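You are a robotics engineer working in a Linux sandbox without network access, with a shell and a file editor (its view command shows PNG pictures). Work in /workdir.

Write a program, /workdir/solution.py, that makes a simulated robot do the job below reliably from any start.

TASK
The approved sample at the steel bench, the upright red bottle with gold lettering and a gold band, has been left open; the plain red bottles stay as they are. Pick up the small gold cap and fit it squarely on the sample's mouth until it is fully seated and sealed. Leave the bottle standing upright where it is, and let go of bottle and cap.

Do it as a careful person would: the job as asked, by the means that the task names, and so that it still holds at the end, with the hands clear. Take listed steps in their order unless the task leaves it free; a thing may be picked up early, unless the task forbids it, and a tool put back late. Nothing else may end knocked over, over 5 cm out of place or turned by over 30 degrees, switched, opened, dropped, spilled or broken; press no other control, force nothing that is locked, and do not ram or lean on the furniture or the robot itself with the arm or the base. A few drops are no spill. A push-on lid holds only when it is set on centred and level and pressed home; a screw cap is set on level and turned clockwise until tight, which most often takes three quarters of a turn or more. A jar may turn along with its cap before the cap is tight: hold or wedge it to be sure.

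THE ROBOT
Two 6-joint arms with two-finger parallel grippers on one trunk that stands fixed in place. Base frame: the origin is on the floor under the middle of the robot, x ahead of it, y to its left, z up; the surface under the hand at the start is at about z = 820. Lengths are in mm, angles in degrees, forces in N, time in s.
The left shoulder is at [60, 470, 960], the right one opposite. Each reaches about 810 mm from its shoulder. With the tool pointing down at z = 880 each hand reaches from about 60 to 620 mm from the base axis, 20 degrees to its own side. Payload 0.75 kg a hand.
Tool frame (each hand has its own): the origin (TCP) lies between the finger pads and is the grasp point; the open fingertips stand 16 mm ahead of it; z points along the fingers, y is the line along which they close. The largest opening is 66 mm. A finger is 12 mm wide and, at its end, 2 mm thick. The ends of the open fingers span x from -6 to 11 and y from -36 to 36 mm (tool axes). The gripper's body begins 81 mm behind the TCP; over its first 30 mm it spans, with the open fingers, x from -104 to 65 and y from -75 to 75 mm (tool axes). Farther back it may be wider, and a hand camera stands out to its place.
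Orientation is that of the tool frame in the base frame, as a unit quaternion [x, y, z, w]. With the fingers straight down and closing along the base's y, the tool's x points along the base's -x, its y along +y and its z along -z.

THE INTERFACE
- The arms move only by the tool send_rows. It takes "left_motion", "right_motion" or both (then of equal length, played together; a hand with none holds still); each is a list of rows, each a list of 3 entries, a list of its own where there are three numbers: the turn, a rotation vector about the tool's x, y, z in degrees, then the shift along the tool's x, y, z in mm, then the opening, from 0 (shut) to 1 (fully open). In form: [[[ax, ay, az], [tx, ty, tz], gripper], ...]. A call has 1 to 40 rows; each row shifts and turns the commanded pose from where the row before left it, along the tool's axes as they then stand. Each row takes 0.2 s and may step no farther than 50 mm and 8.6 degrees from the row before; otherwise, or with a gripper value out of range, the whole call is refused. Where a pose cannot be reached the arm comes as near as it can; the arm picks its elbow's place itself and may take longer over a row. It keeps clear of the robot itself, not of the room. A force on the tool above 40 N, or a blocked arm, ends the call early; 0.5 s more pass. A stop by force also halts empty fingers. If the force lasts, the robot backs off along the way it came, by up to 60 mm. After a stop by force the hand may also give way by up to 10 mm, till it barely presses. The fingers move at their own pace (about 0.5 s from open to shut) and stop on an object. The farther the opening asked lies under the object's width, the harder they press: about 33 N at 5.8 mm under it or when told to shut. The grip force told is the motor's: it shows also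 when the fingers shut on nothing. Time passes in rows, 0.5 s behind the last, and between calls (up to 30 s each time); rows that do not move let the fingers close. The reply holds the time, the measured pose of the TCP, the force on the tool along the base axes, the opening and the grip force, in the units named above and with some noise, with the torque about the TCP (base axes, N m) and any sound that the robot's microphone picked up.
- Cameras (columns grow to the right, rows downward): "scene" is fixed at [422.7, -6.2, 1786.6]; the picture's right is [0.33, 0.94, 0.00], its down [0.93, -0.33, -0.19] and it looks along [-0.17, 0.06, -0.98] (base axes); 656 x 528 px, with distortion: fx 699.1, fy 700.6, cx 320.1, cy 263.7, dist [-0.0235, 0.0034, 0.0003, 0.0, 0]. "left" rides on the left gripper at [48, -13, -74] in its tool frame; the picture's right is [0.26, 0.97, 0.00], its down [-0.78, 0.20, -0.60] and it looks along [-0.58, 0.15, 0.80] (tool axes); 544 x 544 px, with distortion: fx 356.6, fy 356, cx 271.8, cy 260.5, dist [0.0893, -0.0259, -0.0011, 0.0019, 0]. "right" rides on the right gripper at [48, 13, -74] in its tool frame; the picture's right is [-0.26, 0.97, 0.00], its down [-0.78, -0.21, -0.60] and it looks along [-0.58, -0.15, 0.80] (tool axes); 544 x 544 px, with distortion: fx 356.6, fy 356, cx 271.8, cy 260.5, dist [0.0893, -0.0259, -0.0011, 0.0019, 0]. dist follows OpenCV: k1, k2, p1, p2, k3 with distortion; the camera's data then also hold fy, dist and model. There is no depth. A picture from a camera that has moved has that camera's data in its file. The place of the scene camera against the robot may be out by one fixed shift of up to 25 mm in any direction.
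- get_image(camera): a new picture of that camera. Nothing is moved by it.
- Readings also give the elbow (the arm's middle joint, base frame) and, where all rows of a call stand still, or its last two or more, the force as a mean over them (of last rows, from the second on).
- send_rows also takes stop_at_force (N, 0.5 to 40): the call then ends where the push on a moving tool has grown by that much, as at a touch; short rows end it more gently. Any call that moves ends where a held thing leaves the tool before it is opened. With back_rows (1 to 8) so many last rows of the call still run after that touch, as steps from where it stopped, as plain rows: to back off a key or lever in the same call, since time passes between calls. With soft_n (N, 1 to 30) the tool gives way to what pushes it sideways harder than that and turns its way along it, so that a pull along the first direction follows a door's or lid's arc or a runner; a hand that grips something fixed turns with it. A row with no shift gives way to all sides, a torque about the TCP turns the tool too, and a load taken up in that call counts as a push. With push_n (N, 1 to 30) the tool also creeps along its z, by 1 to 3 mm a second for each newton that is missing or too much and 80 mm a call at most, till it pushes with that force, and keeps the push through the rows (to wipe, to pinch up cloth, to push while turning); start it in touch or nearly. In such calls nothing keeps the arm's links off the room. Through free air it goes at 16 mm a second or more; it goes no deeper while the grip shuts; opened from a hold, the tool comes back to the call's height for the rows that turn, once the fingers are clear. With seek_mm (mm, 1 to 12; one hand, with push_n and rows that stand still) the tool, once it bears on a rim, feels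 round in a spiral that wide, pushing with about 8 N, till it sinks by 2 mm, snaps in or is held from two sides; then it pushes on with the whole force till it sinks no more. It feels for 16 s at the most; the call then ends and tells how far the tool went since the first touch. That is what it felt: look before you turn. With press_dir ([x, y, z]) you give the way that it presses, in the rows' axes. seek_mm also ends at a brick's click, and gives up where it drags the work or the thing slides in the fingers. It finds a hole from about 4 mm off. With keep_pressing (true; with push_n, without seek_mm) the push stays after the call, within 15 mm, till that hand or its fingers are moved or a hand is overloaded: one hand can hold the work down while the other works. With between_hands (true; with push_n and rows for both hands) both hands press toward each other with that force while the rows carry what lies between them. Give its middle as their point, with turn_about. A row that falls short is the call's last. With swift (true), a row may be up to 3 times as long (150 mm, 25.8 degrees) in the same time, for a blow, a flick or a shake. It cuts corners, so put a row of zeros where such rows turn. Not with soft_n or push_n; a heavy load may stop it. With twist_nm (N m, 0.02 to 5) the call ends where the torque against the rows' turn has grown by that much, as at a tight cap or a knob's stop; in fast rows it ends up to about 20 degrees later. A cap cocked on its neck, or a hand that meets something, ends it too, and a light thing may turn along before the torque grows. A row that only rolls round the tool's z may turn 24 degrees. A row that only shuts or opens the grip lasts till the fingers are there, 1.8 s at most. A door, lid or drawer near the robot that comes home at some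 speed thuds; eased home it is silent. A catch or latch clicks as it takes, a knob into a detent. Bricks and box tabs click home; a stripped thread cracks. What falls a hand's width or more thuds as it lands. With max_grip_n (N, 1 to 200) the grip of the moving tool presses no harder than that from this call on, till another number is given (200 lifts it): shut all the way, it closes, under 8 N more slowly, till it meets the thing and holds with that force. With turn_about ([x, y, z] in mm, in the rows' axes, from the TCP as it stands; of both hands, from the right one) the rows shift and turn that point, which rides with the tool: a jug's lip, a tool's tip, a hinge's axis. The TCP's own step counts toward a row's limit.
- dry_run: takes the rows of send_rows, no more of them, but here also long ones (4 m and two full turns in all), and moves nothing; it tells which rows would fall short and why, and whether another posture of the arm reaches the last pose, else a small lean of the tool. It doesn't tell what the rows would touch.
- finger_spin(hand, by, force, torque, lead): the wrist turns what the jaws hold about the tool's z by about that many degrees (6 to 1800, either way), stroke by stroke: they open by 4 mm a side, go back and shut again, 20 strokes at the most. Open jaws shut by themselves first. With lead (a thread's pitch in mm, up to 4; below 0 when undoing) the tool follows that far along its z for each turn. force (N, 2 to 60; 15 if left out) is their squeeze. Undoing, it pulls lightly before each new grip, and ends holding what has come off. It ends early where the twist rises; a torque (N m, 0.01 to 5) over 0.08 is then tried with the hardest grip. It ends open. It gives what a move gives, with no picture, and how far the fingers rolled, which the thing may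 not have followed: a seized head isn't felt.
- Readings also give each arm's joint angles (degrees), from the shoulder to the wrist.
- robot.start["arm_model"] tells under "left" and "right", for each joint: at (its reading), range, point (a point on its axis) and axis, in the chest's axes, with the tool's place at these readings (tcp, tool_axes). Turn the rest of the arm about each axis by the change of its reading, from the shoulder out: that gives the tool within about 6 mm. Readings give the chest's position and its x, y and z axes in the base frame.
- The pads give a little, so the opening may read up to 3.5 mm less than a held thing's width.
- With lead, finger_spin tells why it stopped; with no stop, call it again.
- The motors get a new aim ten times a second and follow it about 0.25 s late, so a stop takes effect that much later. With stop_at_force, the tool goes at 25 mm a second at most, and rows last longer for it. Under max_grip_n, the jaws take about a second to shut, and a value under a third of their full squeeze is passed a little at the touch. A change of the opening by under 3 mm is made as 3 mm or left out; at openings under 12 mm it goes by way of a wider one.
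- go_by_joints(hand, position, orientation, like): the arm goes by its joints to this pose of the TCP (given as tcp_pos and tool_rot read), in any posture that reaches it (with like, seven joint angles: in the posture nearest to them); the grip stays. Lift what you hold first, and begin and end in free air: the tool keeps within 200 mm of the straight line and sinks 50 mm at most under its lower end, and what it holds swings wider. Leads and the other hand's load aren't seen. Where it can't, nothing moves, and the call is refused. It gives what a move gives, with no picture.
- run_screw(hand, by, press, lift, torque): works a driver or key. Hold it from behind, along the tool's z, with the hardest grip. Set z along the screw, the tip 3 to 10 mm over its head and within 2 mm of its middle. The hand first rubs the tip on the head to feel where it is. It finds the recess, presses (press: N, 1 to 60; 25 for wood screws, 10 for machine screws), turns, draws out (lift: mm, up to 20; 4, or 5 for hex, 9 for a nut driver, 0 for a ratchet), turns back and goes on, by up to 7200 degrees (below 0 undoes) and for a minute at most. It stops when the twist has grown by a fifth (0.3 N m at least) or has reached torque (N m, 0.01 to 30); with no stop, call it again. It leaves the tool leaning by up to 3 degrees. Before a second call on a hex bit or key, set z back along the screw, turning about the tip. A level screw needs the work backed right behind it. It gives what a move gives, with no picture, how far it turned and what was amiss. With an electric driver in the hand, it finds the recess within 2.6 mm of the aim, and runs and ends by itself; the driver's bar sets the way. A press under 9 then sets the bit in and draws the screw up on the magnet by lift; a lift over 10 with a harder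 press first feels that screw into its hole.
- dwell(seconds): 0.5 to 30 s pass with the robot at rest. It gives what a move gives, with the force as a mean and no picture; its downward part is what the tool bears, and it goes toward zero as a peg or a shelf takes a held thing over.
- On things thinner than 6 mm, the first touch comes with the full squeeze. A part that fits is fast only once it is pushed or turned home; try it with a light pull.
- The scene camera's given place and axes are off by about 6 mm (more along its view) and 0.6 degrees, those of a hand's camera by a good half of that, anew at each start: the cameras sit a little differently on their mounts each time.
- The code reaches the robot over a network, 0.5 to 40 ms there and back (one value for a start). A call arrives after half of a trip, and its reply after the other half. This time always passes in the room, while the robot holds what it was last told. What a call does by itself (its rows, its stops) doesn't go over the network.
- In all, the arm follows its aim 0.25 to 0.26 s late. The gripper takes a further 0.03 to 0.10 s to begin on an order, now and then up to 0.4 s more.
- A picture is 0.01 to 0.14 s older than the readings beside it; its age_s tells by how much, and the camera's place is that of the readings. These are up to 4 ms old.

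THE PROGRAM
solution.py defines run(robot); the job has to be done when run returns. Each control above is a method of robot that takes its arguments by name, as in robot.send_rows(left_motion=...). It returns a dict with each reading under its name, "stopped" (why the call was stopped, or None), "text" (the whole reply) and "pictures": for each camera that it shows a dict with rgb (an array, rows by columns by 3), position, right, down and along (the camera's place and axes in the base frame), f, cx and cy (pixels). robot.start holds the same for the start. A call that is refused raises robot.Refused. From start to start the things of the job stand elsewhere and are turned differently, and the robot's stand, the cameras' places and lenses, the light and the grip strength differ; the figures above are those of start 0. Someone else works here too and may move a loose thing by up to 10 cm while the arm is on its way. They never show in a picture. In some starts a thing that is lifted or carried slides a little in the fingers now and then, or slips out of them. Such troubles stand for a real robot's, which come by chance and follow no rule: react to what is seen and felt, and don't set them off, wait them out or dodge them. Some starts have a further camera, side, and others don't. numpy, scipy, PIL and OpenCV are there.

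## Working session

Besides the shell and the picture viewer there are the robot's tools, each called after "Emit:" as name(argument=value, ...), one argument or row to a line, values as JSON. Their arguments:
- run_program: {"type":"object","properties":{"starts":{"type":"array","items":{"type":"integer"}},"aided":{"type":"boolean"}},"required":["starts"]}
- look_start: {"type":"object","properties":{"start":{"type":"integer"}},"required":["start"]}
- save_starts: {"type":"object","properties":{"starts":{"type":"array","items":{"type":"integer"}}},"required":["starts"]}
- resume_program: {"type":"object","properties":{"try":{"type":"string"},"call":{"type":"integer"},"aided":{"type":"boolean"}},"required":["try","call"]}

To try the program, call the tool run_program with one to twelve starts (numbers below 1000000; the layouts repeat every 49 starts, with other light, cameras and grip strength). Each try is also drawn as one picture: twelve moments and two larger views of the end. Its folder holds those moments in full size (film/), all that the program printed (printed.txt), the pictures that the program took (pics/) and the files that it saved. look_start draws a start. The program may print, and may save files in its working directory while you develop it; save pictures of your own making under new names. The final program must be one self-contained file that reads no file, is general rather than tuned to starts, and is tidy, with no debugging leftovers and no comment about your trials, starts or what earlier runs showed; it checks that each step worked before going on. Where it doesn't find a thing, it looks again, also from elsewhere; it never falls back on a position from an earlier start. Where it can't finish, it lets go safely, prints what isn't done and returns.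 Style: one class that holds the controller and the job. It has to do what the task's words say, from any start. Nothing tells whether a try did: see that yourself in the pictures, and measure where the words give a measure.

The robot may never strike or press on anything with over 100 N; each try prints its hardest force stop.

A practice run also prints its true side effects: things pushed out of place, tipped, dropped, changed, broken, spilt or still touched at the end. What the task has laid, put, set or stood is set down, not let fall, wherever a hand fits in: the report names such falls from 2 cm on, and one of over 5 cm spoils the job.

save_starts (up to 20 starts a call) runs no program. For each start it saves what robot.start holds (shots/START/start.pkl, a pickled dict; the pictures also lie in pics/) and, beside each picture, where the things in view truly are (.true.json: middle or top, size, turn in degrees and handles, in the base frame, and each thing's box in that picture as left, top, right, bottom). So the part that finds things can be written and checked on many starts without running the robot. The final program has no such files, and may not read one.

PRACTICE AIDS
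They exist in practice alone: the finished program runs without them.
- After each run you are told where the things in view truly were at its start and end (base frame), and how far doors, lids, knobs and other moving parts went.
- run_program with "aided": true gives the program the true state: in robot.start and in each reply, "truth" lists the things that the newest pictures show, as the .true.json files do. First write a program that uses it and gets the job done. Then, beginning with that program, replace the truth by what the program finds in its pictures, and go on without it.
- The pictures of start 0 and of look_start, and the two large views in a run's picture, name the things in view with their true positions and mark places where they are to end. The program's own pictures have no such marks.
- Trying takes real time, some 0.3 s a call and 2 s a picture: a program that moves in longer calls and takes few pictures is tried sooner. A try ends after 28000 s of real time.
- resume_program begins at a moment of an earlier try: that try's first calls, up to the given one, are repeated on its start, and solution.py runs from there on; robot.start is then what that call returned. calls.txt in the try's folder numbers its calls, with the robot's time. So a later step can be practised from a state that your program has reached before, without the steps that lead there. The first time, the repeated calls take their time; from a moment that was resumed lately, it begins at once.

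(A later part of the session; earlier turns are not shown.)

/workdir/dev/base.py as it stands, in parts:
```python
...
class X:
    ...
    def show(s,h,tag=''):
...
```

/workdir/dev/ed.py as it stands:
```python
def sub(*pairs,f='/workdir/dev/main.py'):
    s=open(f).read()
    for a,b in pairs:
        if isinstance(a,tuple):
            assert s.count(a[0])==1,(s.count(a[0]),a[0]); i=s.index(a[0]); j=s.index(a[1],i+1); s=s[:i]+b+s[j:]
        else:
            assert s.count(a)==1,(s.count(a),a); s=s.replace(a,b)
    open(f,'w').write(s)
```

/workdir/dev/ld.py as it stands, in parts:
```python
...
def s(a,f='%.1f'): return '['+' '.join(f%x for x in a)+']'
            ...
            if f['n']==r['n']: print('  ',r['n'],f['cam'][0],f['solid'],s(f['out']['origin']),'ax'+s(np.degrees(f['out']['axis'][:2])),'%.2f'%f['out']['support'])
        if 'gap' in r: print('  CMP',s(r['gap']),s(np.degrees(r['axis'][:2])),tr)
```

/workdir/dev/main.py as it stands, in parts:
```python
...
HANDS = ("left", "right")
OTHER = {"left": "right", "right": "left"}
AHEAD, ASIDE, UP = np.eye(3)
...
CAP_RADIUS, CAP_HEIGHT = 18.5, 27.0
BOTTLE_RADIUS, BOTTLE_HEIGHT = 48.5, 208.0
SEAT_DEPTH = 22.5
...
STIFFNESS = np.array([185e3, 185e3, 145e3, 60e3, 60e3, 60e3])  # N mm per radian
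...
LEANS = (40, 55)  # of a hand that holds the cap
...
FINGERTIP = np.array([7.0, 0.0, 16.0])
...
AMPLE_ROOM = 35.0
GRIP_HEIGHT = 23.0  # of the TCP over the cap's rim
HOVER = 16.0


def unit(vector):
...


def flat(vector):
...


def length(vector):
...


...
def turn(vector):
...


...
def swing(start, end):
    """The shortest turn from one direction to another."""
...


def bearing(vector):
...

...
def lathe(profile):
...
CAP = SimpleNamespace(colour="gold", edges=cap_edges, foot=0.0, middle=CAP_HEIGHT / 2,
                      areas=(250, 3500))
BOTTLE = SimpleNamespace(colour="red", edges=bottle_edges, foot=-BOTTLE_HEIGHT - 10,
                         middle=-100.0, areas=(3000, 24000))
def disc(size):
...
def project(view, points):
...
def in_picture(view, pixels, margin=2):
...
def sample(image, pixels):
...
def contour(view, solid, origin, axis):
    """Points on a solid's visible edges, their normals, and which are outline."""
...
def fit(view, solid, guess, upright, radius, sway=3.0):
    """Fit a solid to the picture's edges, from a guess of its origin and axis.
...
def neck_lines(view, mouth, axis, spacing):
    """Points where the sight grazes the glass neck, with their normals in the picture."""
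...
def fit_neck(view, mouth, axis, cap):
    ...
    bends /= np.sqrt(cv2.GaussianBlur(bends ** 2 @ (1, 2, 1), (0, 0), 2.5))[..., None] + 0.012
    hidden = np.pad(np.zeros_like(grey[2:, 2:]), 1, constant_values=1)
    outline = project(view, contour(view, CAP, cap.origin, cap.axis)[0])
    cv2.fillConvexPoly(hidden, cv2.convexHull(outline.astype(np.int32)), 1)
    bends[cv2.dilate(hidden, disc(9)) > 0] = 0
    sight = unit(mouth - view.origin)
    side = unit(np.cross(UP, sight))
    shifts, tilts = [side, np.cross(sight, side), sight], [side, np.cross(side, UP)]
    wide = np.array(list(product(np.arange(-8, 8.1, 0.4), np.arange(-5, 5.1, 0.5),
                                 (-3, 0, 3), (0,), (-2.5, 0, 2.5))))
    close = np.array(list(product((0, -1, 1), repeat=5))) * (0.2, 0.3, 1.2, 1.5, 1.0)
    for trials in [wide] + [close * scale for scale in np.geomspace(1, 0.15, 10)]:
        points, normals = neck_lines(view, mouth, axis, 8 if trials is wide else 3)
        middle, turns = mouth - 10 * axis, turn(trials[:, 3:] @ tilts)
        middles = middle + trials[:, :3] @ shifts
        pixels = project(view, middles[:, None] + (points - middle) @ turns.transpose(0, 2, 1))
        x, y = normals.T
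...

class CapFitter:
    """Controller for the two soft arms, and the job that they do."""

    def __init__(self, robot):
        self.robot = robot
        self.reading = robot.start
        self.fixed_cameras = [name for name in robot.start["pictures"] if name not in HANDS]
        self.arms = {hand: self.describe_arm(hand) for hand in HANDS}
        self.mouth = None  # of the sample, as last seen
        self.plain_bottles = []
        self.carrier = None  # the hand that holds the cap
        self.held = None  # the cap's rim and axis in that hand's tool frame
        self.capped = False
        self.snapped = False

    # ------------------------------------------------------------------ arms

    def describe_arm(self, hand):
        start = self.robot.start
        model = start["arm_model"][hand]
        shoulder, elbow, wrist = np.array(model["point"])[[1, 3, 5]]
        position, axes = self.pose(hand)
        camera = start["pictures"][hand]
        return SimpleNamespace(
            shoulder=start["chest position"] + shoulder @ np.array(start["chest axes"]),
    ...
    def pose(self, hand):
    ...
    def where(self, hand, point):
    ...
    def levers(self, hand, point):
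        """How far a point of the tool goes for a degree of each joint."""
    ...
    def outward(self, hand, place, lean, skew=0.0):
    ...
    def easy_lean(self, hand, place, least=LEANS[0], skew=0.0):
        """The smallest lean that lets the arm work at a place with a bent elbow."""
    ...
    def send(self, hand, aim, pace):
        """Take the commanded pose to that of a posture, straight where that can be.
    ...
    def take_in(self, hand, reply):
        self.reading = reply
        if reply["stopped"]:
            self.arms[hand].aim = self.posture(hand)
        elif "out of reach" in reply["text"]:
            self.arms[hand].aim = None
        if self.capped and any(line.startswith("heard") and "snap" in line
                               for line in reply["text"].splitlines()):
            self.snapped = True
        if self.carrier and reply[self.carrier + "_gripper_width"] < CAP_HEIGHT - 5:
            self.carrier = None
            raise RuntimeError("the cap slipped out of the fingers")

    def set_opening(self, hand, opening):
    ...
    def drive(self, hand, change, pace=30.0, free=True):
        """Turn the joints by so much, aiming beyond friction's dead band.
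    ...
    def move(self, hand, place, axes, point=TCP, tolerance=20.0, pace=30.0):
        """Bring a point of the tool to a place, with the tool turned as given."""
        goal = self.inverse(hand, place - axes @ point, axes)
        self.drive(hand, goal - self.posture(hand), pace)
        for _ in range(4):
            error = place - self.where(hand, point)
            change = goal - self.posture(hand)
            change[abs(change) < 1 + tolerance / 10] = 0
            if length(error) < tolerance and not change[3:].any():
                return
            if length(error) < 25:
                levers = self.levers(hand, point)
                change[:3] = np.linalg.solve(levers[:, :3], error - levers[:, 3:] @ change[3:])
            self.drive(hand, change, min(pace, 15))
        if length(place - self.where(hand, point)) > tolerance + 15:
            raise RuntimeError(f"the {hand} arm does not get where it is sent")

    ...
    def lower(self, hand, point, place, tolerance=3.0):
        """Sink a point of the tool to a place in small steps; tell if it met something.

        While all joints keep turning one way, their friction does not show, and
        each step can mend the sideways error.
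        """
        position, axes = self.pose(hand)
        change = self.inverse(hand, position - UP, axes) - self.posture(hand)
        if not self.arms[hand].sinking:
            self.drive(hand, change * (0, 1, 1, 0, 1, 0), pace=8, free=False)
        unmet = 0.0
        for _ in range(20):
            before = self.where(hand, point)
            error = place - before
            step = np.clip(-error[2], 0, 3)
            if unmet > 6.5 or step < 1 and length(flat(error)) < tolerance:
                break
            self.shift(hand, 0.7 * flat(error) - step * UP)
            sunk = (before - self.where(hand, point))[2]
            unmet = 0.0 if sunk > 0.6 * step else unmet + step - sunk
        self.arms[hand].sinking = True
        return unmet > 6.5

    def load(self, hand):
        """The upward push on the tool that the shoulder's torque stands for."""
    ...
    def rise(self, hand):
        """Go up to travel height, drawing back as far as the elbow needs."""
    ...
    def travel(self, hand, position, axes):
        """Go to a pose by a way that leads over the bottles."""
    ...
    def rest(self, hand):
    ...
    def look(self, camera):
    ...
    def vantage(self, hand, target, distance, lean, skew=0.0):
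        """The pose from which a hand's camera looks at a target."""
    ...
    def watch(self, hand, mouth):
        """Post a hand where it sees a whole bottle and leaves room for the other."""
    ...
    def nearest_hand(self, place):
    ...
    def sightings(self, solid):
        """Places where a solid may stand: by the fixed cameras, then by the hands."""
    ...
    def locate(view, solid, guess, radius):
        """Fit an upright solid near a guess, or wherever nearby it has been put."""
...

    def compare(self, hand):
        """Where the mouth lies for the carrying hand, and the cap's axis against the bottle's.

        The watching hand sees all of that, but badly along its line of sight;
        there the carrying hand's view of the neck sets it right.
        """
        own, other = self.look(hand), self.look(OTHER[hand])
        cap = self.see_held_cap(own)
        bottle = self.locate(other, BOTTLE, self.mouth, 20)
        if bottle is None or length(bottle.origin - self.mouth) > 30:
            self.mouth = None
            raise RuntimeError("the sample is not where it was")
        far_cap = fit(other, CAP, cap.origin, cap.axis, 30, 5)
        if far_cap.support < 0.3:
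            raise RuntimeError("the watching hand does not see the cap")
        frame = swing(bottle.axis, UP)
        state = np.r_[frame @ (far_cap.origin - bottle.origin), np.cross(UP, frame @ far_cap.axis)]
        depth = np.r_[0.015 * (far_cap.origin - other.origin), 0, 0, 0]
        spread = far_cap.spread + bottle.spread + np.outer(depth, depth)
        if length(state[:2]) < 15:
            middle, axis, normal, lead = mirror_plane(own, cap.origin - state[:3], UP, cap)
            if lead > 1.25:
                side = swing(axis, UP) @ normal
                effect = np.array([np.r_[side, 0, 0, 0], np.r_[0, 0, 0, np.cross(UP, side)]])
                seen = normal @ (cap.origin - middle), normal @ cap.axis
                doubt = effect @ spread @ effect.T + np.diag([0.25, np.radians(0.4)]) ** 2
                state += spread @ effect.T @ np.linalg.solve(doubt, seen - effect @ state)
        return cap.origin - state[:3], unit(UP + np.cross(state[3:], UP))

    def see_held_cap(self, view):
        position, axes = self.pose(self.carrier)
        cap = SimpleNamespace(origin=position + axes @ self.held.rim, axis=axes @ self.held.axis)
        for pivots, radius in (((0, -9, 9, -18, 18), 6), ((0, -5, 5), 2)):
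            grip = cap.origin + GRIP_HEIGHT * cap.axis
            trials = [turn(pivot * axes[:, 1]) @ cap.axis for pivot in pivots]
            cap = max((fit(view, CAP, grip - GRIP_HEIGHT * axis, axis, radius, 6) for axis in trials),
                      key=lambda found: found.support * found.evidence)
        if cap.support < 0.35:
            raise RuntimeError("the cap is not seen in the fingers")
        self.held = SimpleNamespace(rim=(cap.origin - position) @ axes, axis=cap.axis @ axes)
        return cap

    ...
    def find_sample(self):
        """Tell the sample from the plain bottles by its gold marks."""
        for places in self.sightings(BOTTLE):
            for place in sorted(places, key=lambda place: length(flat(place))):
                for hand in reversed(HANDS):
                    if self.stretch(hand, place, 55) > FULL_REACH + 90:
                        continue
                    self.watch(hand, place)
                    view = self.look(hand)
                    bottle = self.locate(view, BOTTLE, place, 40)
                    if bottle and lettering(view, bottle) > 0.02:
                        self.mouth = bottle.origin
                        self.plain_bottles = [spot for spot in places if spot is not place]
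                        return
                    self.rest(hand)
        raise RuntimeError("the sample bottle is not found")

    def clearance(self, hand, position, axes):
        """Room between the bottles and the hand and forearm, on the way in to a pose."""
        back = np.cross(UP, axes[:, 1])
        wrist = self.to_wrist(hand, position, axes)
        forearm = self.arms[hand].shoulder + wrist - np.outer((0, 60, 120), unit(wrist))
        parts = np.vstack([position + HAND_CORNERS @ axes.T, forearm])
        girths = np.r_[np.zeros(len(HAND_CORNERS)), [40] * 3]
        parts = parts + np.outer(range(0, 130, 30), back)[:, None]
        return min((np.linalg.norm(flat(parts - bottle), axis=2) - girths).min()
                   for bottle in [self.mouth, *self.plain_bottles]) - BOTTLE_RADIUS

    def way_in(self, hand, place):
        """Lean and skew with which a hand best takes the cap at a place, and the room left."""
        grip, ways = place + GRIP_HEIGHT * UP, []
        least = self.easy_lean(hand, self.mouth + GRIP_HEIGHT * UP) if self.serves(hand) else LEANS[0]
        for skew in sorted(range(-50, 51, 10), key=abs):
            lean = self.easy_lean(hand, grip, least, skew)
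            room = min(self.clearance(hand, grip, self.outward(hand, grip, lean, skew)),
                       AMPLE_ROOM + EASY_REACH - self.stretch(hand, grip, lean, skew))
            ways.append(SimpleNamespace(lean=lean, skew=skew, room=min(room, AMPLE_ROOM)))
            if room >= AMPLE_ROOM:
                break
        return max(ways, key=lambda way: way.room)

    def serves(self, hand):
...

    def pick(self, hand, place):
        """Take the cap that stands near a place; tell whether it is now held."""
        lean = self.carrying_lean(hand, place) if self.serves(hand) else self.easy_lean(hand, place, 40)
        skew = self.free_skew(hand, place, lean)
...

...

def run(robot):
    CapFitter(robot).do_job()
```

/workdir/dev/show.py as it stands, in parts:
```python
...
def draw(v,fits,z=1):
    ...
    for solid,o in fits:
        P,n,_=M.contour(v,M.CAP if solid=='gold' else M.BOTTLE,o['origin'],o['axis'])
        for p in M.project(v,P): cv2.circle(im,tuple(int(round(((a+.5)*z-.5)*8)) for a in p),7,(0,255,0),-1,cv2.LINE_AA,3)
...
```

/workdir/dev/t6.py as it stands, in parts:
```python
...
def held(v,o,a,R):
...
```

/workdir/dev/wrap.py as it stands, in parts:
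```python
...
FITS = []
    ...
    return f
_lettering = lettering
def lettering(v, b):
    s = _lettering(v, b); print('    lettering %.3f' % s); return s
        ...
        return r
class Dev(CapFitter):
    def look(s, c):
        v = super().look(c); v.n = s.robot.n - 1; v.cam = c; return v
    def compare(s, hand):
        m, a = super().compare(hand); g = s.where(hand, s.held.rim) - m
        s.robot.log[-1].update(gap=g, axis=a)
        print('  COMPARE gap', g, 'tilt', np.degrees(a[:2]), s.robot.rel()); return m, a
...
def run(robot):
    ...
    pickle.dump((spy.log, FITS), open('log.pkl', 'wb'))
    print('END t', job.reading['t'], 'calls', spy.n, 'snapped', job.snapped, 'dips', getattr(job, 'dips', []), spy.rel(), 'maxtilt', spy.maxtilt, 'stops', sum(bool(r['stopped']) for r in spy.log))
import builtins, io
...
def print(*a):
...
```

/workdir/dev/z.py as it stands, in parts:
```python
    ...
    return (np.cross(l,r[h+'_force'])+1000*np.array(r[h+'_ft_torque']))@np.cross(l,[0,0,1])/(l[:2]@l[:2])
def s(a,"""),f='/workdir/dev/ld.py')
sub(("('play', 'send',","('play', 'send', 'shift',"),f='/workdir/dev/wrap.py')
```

```bash
cd /workdir && cat > dev/e.py <<'E'
from ed import sub
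sub(("class CapFitter:",'''def bare_places(view, cap):
    """Places on the bench round a standing cap that are well away from any edge or thing."""
    steps = np.arange(-240, 241, 2.0)
    offsets = np.stack(np.meshgrid(steps, steps, 0), -1)[:, :, 0]
    pixels = project(view, cap + offsets)
    grey = cv2.medianBlur(np.log(view.rgb.mean(2) + 20), 5)
    edges = cv2.morphologyEx(grey, cv2.MORPH_GRADIENT, disc(5)) + view.fingers
    away = np.linalg.norm(offsets, axis=2)
    smooth = (sample(edges, pixels) < 0.16) & in_picture(view, pixels) | (away < 30)
    room = 2 * cv2.distanceTransform(smooth.astype(np.uint8), cv2.DIST_L2, 5)
    _, regions = cv2.connectedComponents((room > 10).astype(np.uint8))
    bare = (room > CAP_RADIUS + 25) & (regions == regions[away == 0])
    return cap + offsets[::6, ::6][bare[::6, ::6]]


class CapFitter:'''),
(("        self.mouth = None  # of the sample","\n    # ------------------------------------------------------------------ arms"),'''        self.mouth = None  # of the sample, as last seen
        self.plain_bottles = []
        self.carrier = None  # the hand that holds the cap
        self.held = None  # the cap's rim and axis in that hand's tool frame
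        self.taken_from = None  # the cap's place and the tool's axes at the grasp
        self.capped = False  # the cap is on the neck
        self.square = False  # it is seen all the way down and straight
        self.snapped = False  # it was heard to snap home
        self.presses = 0
'''),
("""            self.arms[hand].aim = self.posture(hand)
""","""            for name, arm in self.arms.items():
                arm.aim, arm.sinking = self.posture(name), False
"""),
("        self.drive(hand, goal - self.posture(hand), pace)\n        for _ in range(4):\n","        self.drive(hand, goal - self.posture(hand), pace)\n        for _ in range(1 if self.reading[\"stopped\"] else 4):\n"),
(("    def compare(self","    def see_held_cap"),'''    def ask_watcher(self, cap):
        """The mouth and axis of the bottle for the carrying hand, by what the other one sees."""
        view = self.look(OTHER[self.carrier])
        bottle = self.locate(view, BOTTLE, self.mouth, 30)
        if bottle is None or length(bottle.origin - self.mouth) > 45:
            raise RuntimeError("the sample is not where it was")
        far_cap = fit(view, CAP, cap.origin, cap.axis, 35, 5)
        if far_cap.support < 0.3:
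            raise RuntimeError("the watching hand does not see the cap")
        frame = swing(far_cap.axis, cap.axis)
        return SimpleNamespace(origin=cap.origin + frame @ (bottle.origin - far_cap.origin),
                               axis=frame @ bottle.axis, looks=0)

    def sight_mouth(self, known):
        """Improve on what is known of the mouth by a close look at the neck."""
        view = self.look(self.carrier)
        cap = self.see_held_cap(view)
        if not (known and known.looks):
            known = self.ask_watcher(cap)
        if length(flat(cap.origin - known.origin)) > 18:
            return known
        neck = fit_neck(view, known.origin, known.axis, cap)
        if neck.lead < 1.25:
            return known
        share = 0.6 if known.looks and length(neck.origin - known.origin) < 2.5 else 1.0
        return SimpleNamespace(origin=known.origin + share * (neck.origin - known.origin),
                               axis=unit((known.looks + 1) * known.axis + neck.axis),
                               looks=known.looks + 1)

'''),
("np.arange(-8, 8.1, 0.4)","np.arange(-12, 12.1, 0.4)"),
("""                        self.mouth = bottle.origin
                        self.plain_bottles = [spot for spot in places if spot is not place]
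""","""                        self.plain_bottles = [spot for spot in places if spot is not place]
                        self.inspect(view, bottle)
"""),
("    def clearance",'''    def inspect(self, view, bottle):
        """Note where the sample stands, and whether and how it wears the cap."""
        seat = bottle.origin - SEAT_DEPTH * bottle.axis
        cap = max((fit(view, CAP, seat, bottle.axis, radius, 6) for radius in (4, 15)),
                  key=lambda found: found.support)
        askew = np.degrees(length(cap.axis - bottle.axis))
        aside = length(np.cross(cap.origin - seat, unit(seat - view.origin)))
        self.mouth = bottle.origin
        self.capped = cap.support > 0.45 and length(cap.origin - seat) < 25
        self.square = self.capped and aside < 3 and askew < 5

    def clearance'''),
("""            ways.append(SimpleNamespace(lean=lean, skew=skew, room=min(room, AMPLE_ROOM)))
""","""            cost = 4 * max(AMPLE_ROOM - room, 0) + 2 * (lean - LEANS[0]) + abs(skew)
            ways.append(SimpleNamespace(lean=lean, skew=skew, cost=cost))
"""),
("        return max(ways, key=lambda way: way.room)","        return min(ways, key=lambda way: way.cost)"),
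("at a place, and the room left.","at a place, and how awkwardly."),
(("    def pick(self","def run(robot)"),'''    def approach(self, hand, cap, axes, heights):
        """Come up to the standing cap by two stages, looking at each; give it as last seen."""
        back = np.cross(UP, axes[:, 1])
        for distance, height in zip((55, 18), heights):
            self.move(hand, cap.origin + distance * back + (GRIP_HEIGHT + height) * UP, axes,
                      tolerance=6, pace=15)
            before, cap = cap, self.locate(self.look(hand), CAP, cap.origin, distance / 3)
            if cap is None or length(cap.origin - before.origin) > 35:
                raise RuntimeError("the cap is not where it was")
        return cap

    def spot_cap(self, hand, place):
        """Look closely for the cap near a place on the bench."""
        self.rest(OTHER[hand])
        self.travel(hand, *self.vantage(hand, place, 250, 22, self.way_in(hand, place).skew))
        return self.locate(self.look(hand), CAP, place, 40)

    def pick(self, hand, cap):
        way = self.way_in(hand, cap.origin)
        axes = self.outward(hand, cap.origin, way.lean, way.skew)
        cap = self.approach(hand, cap, axes, (35, 12))
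        self.move(hand, cap.origin + GRIP_HEIGHT * UP, axes, tolerance=2.5, pace=5)
        self.set_opening(hand, 0.0)
        if not -8 < self.reading[hand + "_gripper_width"] - 2 * CAP_RADIUS < 2.5:
            raise RuntimeError("the fingers missed the cap")
        position, axes = self.pose(hand)
        self.carrier, self.taken_from, self.snapped = hand, (cap.origin, axes), False
        self.held = SimpleNamespace(rim=(cap.origin - position) @ axes * (1, 0, 1), axis=UP @ axes)

    def fetch_cap(self):
        """Find the cap and get it into a hand that reaches the sample's mouth."""
        for places in self.sightings(CAP):
            for place in sorted(places, key=lambda place: length(flat(place - self.mouth))):
                if length(flat(place - self.mouth)) < BOTTLE_RADIUS + CAP_RADIUS:
                    continue
                hand = min(HANDS, key=lambda hand: self.way_in(hand, place).cost
                           + (0 if self.serves(hand) else 45))
                cap = self.spot_cap(hand, place)
                if cap and not self.serves(hand):
                    hand, cap = OTHER[hand], self.hand_over(hand, cap.origin)
                if cap:
                    self.pick(hand, cap)
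                    return
                self.rest(hand)
        raise RuntimeError("the gold cap is not found")

    def hand_over(self, giver, place):
        """Shift the cap to bare bench that suits the other hand; give it as that hand sees it."""
        taker = OTHER[giver]

        def cost(spot):
            return self.way_in(taker, spot).cost + 0.6 * length(spot - place)

        wish = min(place + lathe([(0, 50), (0, 90), (0, 130)])[::6], key=cost)
        self.travel(giver, *self.vantage(giver, wish, 380, 5))
        view = self.look(giver)
        cap = self.locate(view, CAP, place, 30)
        spots = bare_places(view, cap.origin) if cap else []
        if not len(spots):
            raise RuntimeError("no bare bench is seen beside the cap")
        step = min(spots - cap.origin, key=lambda step: cost(place + step))
        cap = self.spot_cap(giver, place)
        if cap is None or length(cap.origin - place) > 15:
            raise RuntimeError("the cap is not where it was")
        self.pick(giver, cap)
        place, axes = self.taken_from
        shoulder = self.arms[giver].shoulder
        self.move(giver, place + 35 * UP, axes, self.held.rim)
        axes = turn(UP * (bearing(place + step - shoulder) - bearing(place - shoulder))) @ axes
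        self.set_down(place + step, axes)
        return self.spot_cap(taker, place + step)

    def set_down(self, spot, axes):
        hand = self.carrier
        self.move(hand, spot + 20 * UP, axes, self.held.rim, tolerance=5, pace=15)
        if not self.lower(hand, self.held.rim, spot - 30 * UP):
            raise RuntimeError("the bench is not felt under the cap")
        self.let_go(hand)

    def let_go(self, hand):
        """Take the load off the arm, open the fingers and lift them off."""
        self.drive(hand, np.zeros(6), pace=10, free=False)
        self.carrier = None
        self.set_opening(hand, 1.0)
        position, axes = self.pose(hand)
        self.move(hand, position + 35 * UP, axes, pace=8)

    def stand_clear(self):
        """Put a cap that is still carried back where it stood, and park both hands open."""
        if self.carrier and not self.capped:
            place, axes = self.taken_from
            self.rest(OTHER[self.carrier])
            self.travel(self.carrier, place + 80 * UP, axes)
            self.set_down(place, axes)
        for hand in HANDS:
            if self.arms[hand].opening < 1:
                self.let_go(hand)
        for hand in HANDS:
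            self.rest(hand)

    def levelled(self, up):
        """Axes of the carrying hand that bring the cap's axis into a direction."""
        axes = self.pose(self.carrier)[1]
        if not LEANS[0] - 12 < np.degrees(np.arccos(-self.held.axis[2])) < LEANS[1] + 8:
            raise RuntimeError("the cap has tipped in the fingers")
        return swing(axes @ self.held.axis, up) @ axes

    def centre(self, hand):
        """Bring the cap level and a finger's width over the mouth; give the mouth."""
        mouth = None
        for allowed_tilt in np.radians(np.linspace(1.2, 4, 8)):
            mouth = self.sight_mouth(mouth)
            place = mouth.origin + HOVER * mouth.axis
            tilt = length(self.pose(hand)[1] @ self.held.axis - mouth.axis)
            off = length(self.where(hand, self.held.rim) - place)
            if mouth.looks and tilt < allowed_tilt and off < 5:
                return mouth
            self.move(hand, place, self.levelled(mouth.axis), self.held.rim, tolerance=3, pace=8)
        raise RuntimeError("the cap is not seen at rest over the mouth")

    def dip(self, hand, bias):
        """Lower the cap onto the mouth, and lift it again unless it goes over the neck."""
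        mouth = self.centre(hand)
        self.lower(hand, self.held.rim, mouth.origin + bias + 9 * UP, tolerance=1.5)
        place = self.sight_mouth(mouth).origin + bias
        self.lower(hand, self.held.rim, place + 3 * UP, tolerance=0.6)
        self.lower(hand, self.held.rim, place - (SEAT_DEPTH + 8) * UP)
        cap = self.see_held_cap(self.look(hand))
        depth = (place - cap.origin)[2]
        cocked = CAP_RADIUS * length(cap.axis - mouth.axis)
        self.capped = self.snapped or cocked + 3.5 < depth < SEAT_DEPTH + 5
        if not self.capped:
            self.move(hand, place + HOVER * UP, self.pose(hand)[1], self.held.rim, 4, pace=4)

    def set_on(self):
        """Carry the cap to the sample and push it down the neck as far as the grip can."""
        hand = self.carrier
        self.rise(hand)
        self.see_held_cap(self.look(hand))
        axes = self.levelled(UP)
        back = unit(flat(self.arms[hand].shoulder - self.mouth))
        axes = turn(UP * (bearing(back) - bearing(np.cross(UP, axes[:, 1])))) @ axes
        self.move(hand, self.mouth + 30 * UP + 65 * back, axes, self.held.rim, tolerance=8)
        self.watch(OTHER[hand], self.mouth)
        for bias in (0, 0, 1, -1, 0, 0):
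            self.dip(hand, bias * back)
            if self.capped:
                self.bear_down(hand, self.held.rim, 12)
                self.let_go(hand)
                return
        raise RuntimeError("the cap does not go over the neck")

    def bear_down(self, hand, point, most):
        """Press straight down with growing force till the cap snaps home."""
        arm = self.arms[hand]
        posture = self.posture(hand)
        give = np.degrees(np.degrees(-self.levers(hand, point)[2]) / STIFFNESS)
        aim = posture + arm.sag + np.eye(6)[1] * arm.play
        for force in np.arange(3, most + 1, 3):
            if self.snapped or self.load(hand) > 36:
                break
            aim += 0.7 * (posture - self.posture(hand)) * (1, 0, 1, 1, 1, 1)
            self.send(hand, aim + force * give, pace=4)
            if self.reading["stopped"]:
                break

    def press_on_top(self):
        """Press the cap that sits on the neck home with the shut fingertips."""
        hand = self.nearest_hand(self.mouth)
        self.rest(OTHER[hand])
        self.watch(hand, self.mouth)
        cap = self.locate(self.look(hand), CAP, self.mouth - SEAT_DEPTH * UP, 35)
        if cap is None:
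            raise RuntimeError("the cap is not seen on the neck")
        axes = self.outward(hand, cap.origin, self.easy_lean(hand, self.mouth + GRIP_HEIGHT * UP))
        cap = self.approach(hand, cap, axes, (40, 35))
        top = cap.origin + CAP_HEIGHT * cap.axis
        self.set_opening(hand, 0.0)
        self.move(hand, top + 10 * UP, axes, FINGERTIP, tolerance=4, pace=5)
        self.lower(hand, FINGERTIP, top - SEAT_DEPTH * UP)
        self.presses += 1
        self.bear_down(hand, FINGERTIP, 36)
        self.drive(hand, np.zeros(6), pace=10, free=False)
        self.move(hand, top + 20 * UP, axes, FINGERTIP, tolerance=6, pace=8)
        self.set_opening(hand, 1.0)

    def advance(self):
        """See how things stand and do the next step; tell whether none is left."""
        self.stand_clear()
        self.find_sample()
        if not self.capped:
            self.fetch_cap()
            self.set_on()
        elif self.square and self.snapped or self.presses == MOST_PRESSES:
            return True
        else:
            self.press_on_top()
        return False

    def attempt(self, step):
        try:
            return step()
        except (RuntimeError, self.robot.Refused) as trouble:
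            print("Setback:", trouble)
            return False

    def do_job(self):
        for _ in range(MOST_STEPS):
            if self.attempt(self.advance):
                break
        self.attempt(self.stand_clear)
        if not self.capped:
            print("Not done: the cap is not on the sample.")
        elif not self.square:
            print("Not done: the cap is on the sample, but not seen to sit squarely.")
        elif not self.snapped:
            print("Not done: the cap is on the sample, but was not heard to snap home.")
        else:
            print("Done: the cap is seated on the sample.")


'''),
("""        if self.capped and any(line.startswith("heard") and "snap" in line
                               for line in reply["text"].splitlines()):
""","""        if any(line.startswith("heard") and "snap" in line for line in reply["text"].splitlines()):
"""),
("if unmet > 6.5 or step < 1 and","if unmet > 6.5 or self.snapped != snapped or step < 1 and"),
("        unmet = 0.0\n        for _ in range(20):","        unmet, snapped = 0.0, self.snapped\n        for _ in range(24):"),
("HOVER = 16.0\n","HOVER = 16.0  # of the cap's rim over the mouth\nMOST_STEPS, MOST_PRESSES = 10, 3\n"),
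)
sub((("    def compare(s, hand)","def run(robot)"),'''    def sight_mouth(s, known):
        m = super().sight_mouth(known); f = swing(m.axis, UP); g = f @ (s.where(s.carrier, s.held.rim) - m.origin); a = f @ s.pose(s.carrier)[1] @ s.held.axis
        s.robot.log[-1].update(gap=g, axis=a, looks=m.looks); return m
    def inspect(s, v, b):
        super().inspect(v, b); s.robot.log[-1].update(note='capped %s square %s lettering %.3f' % (s.capped, s.square, _lettering(v, b)))
    def dip(s, *a):
        super().dip(*a); s.dips = getattr(s, 'dips', '') + 'xO'[bool(s.capped)]
'''),
("_lettering = lettering\n",'''_fit_neck = fit_neck
def fit_neck(view, mouth, axis, cap):
    f = _fit_neck(view, mouth, axis, cap)
    FITS.append(dict(n=view.n, cam=view.cam, solid='neck', guess=np.array(mouth), up=np.array(axis), cap=dict(vars(cap)), out=dict(vars(f), support=f.lead), by='neck'))
    return f
_lettering = lettering
'''),
("class Dev(CapFitter):\n",'''class Dev(CapFitter):
    def see_held_cap(s, v):
        k = len(FITS)
        try: c = super().see_held_cap(v); FITS[k]['out'] = dict(vars(c)); return c
        finally: FITS[k]['by'] = 'see_held_cap'; del FITS[k + 1:]
'''),
("'dips', getattr(job, 'dips', []),","'dips', getattr(job, 'dips', []), 'presses', job.presses,"),
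f='/workdir/dev/wrap.py')
sub(("        P,n,_=M.contour(v,M.CAP if solid=='gold' else M.BOTTLE,o['origin'],o['axis'])","        P=(M.neck_lines(v,o['origin'],o['axis'],6) if solid=='neck' else M.contour(v,M.CAP if solid=='gold' else M.BOTTLE,o['origin'],o['axis']))[0]"),f='/workdir/dev/show.py')
sub(("        if 'gap' in r: print(","        if 'note' in r: print('  ',r['note'])\n        if 'gap' in r: print("),f='/workdir/dev/ld.py')
E
python3 dev/e.py && cat dev/main.py dev/wrap.py > solution.py && python3 -c "import solution" && python3 -m pyflakes dev/main.py
```

```text
python3.13: No module named pyflakes
```

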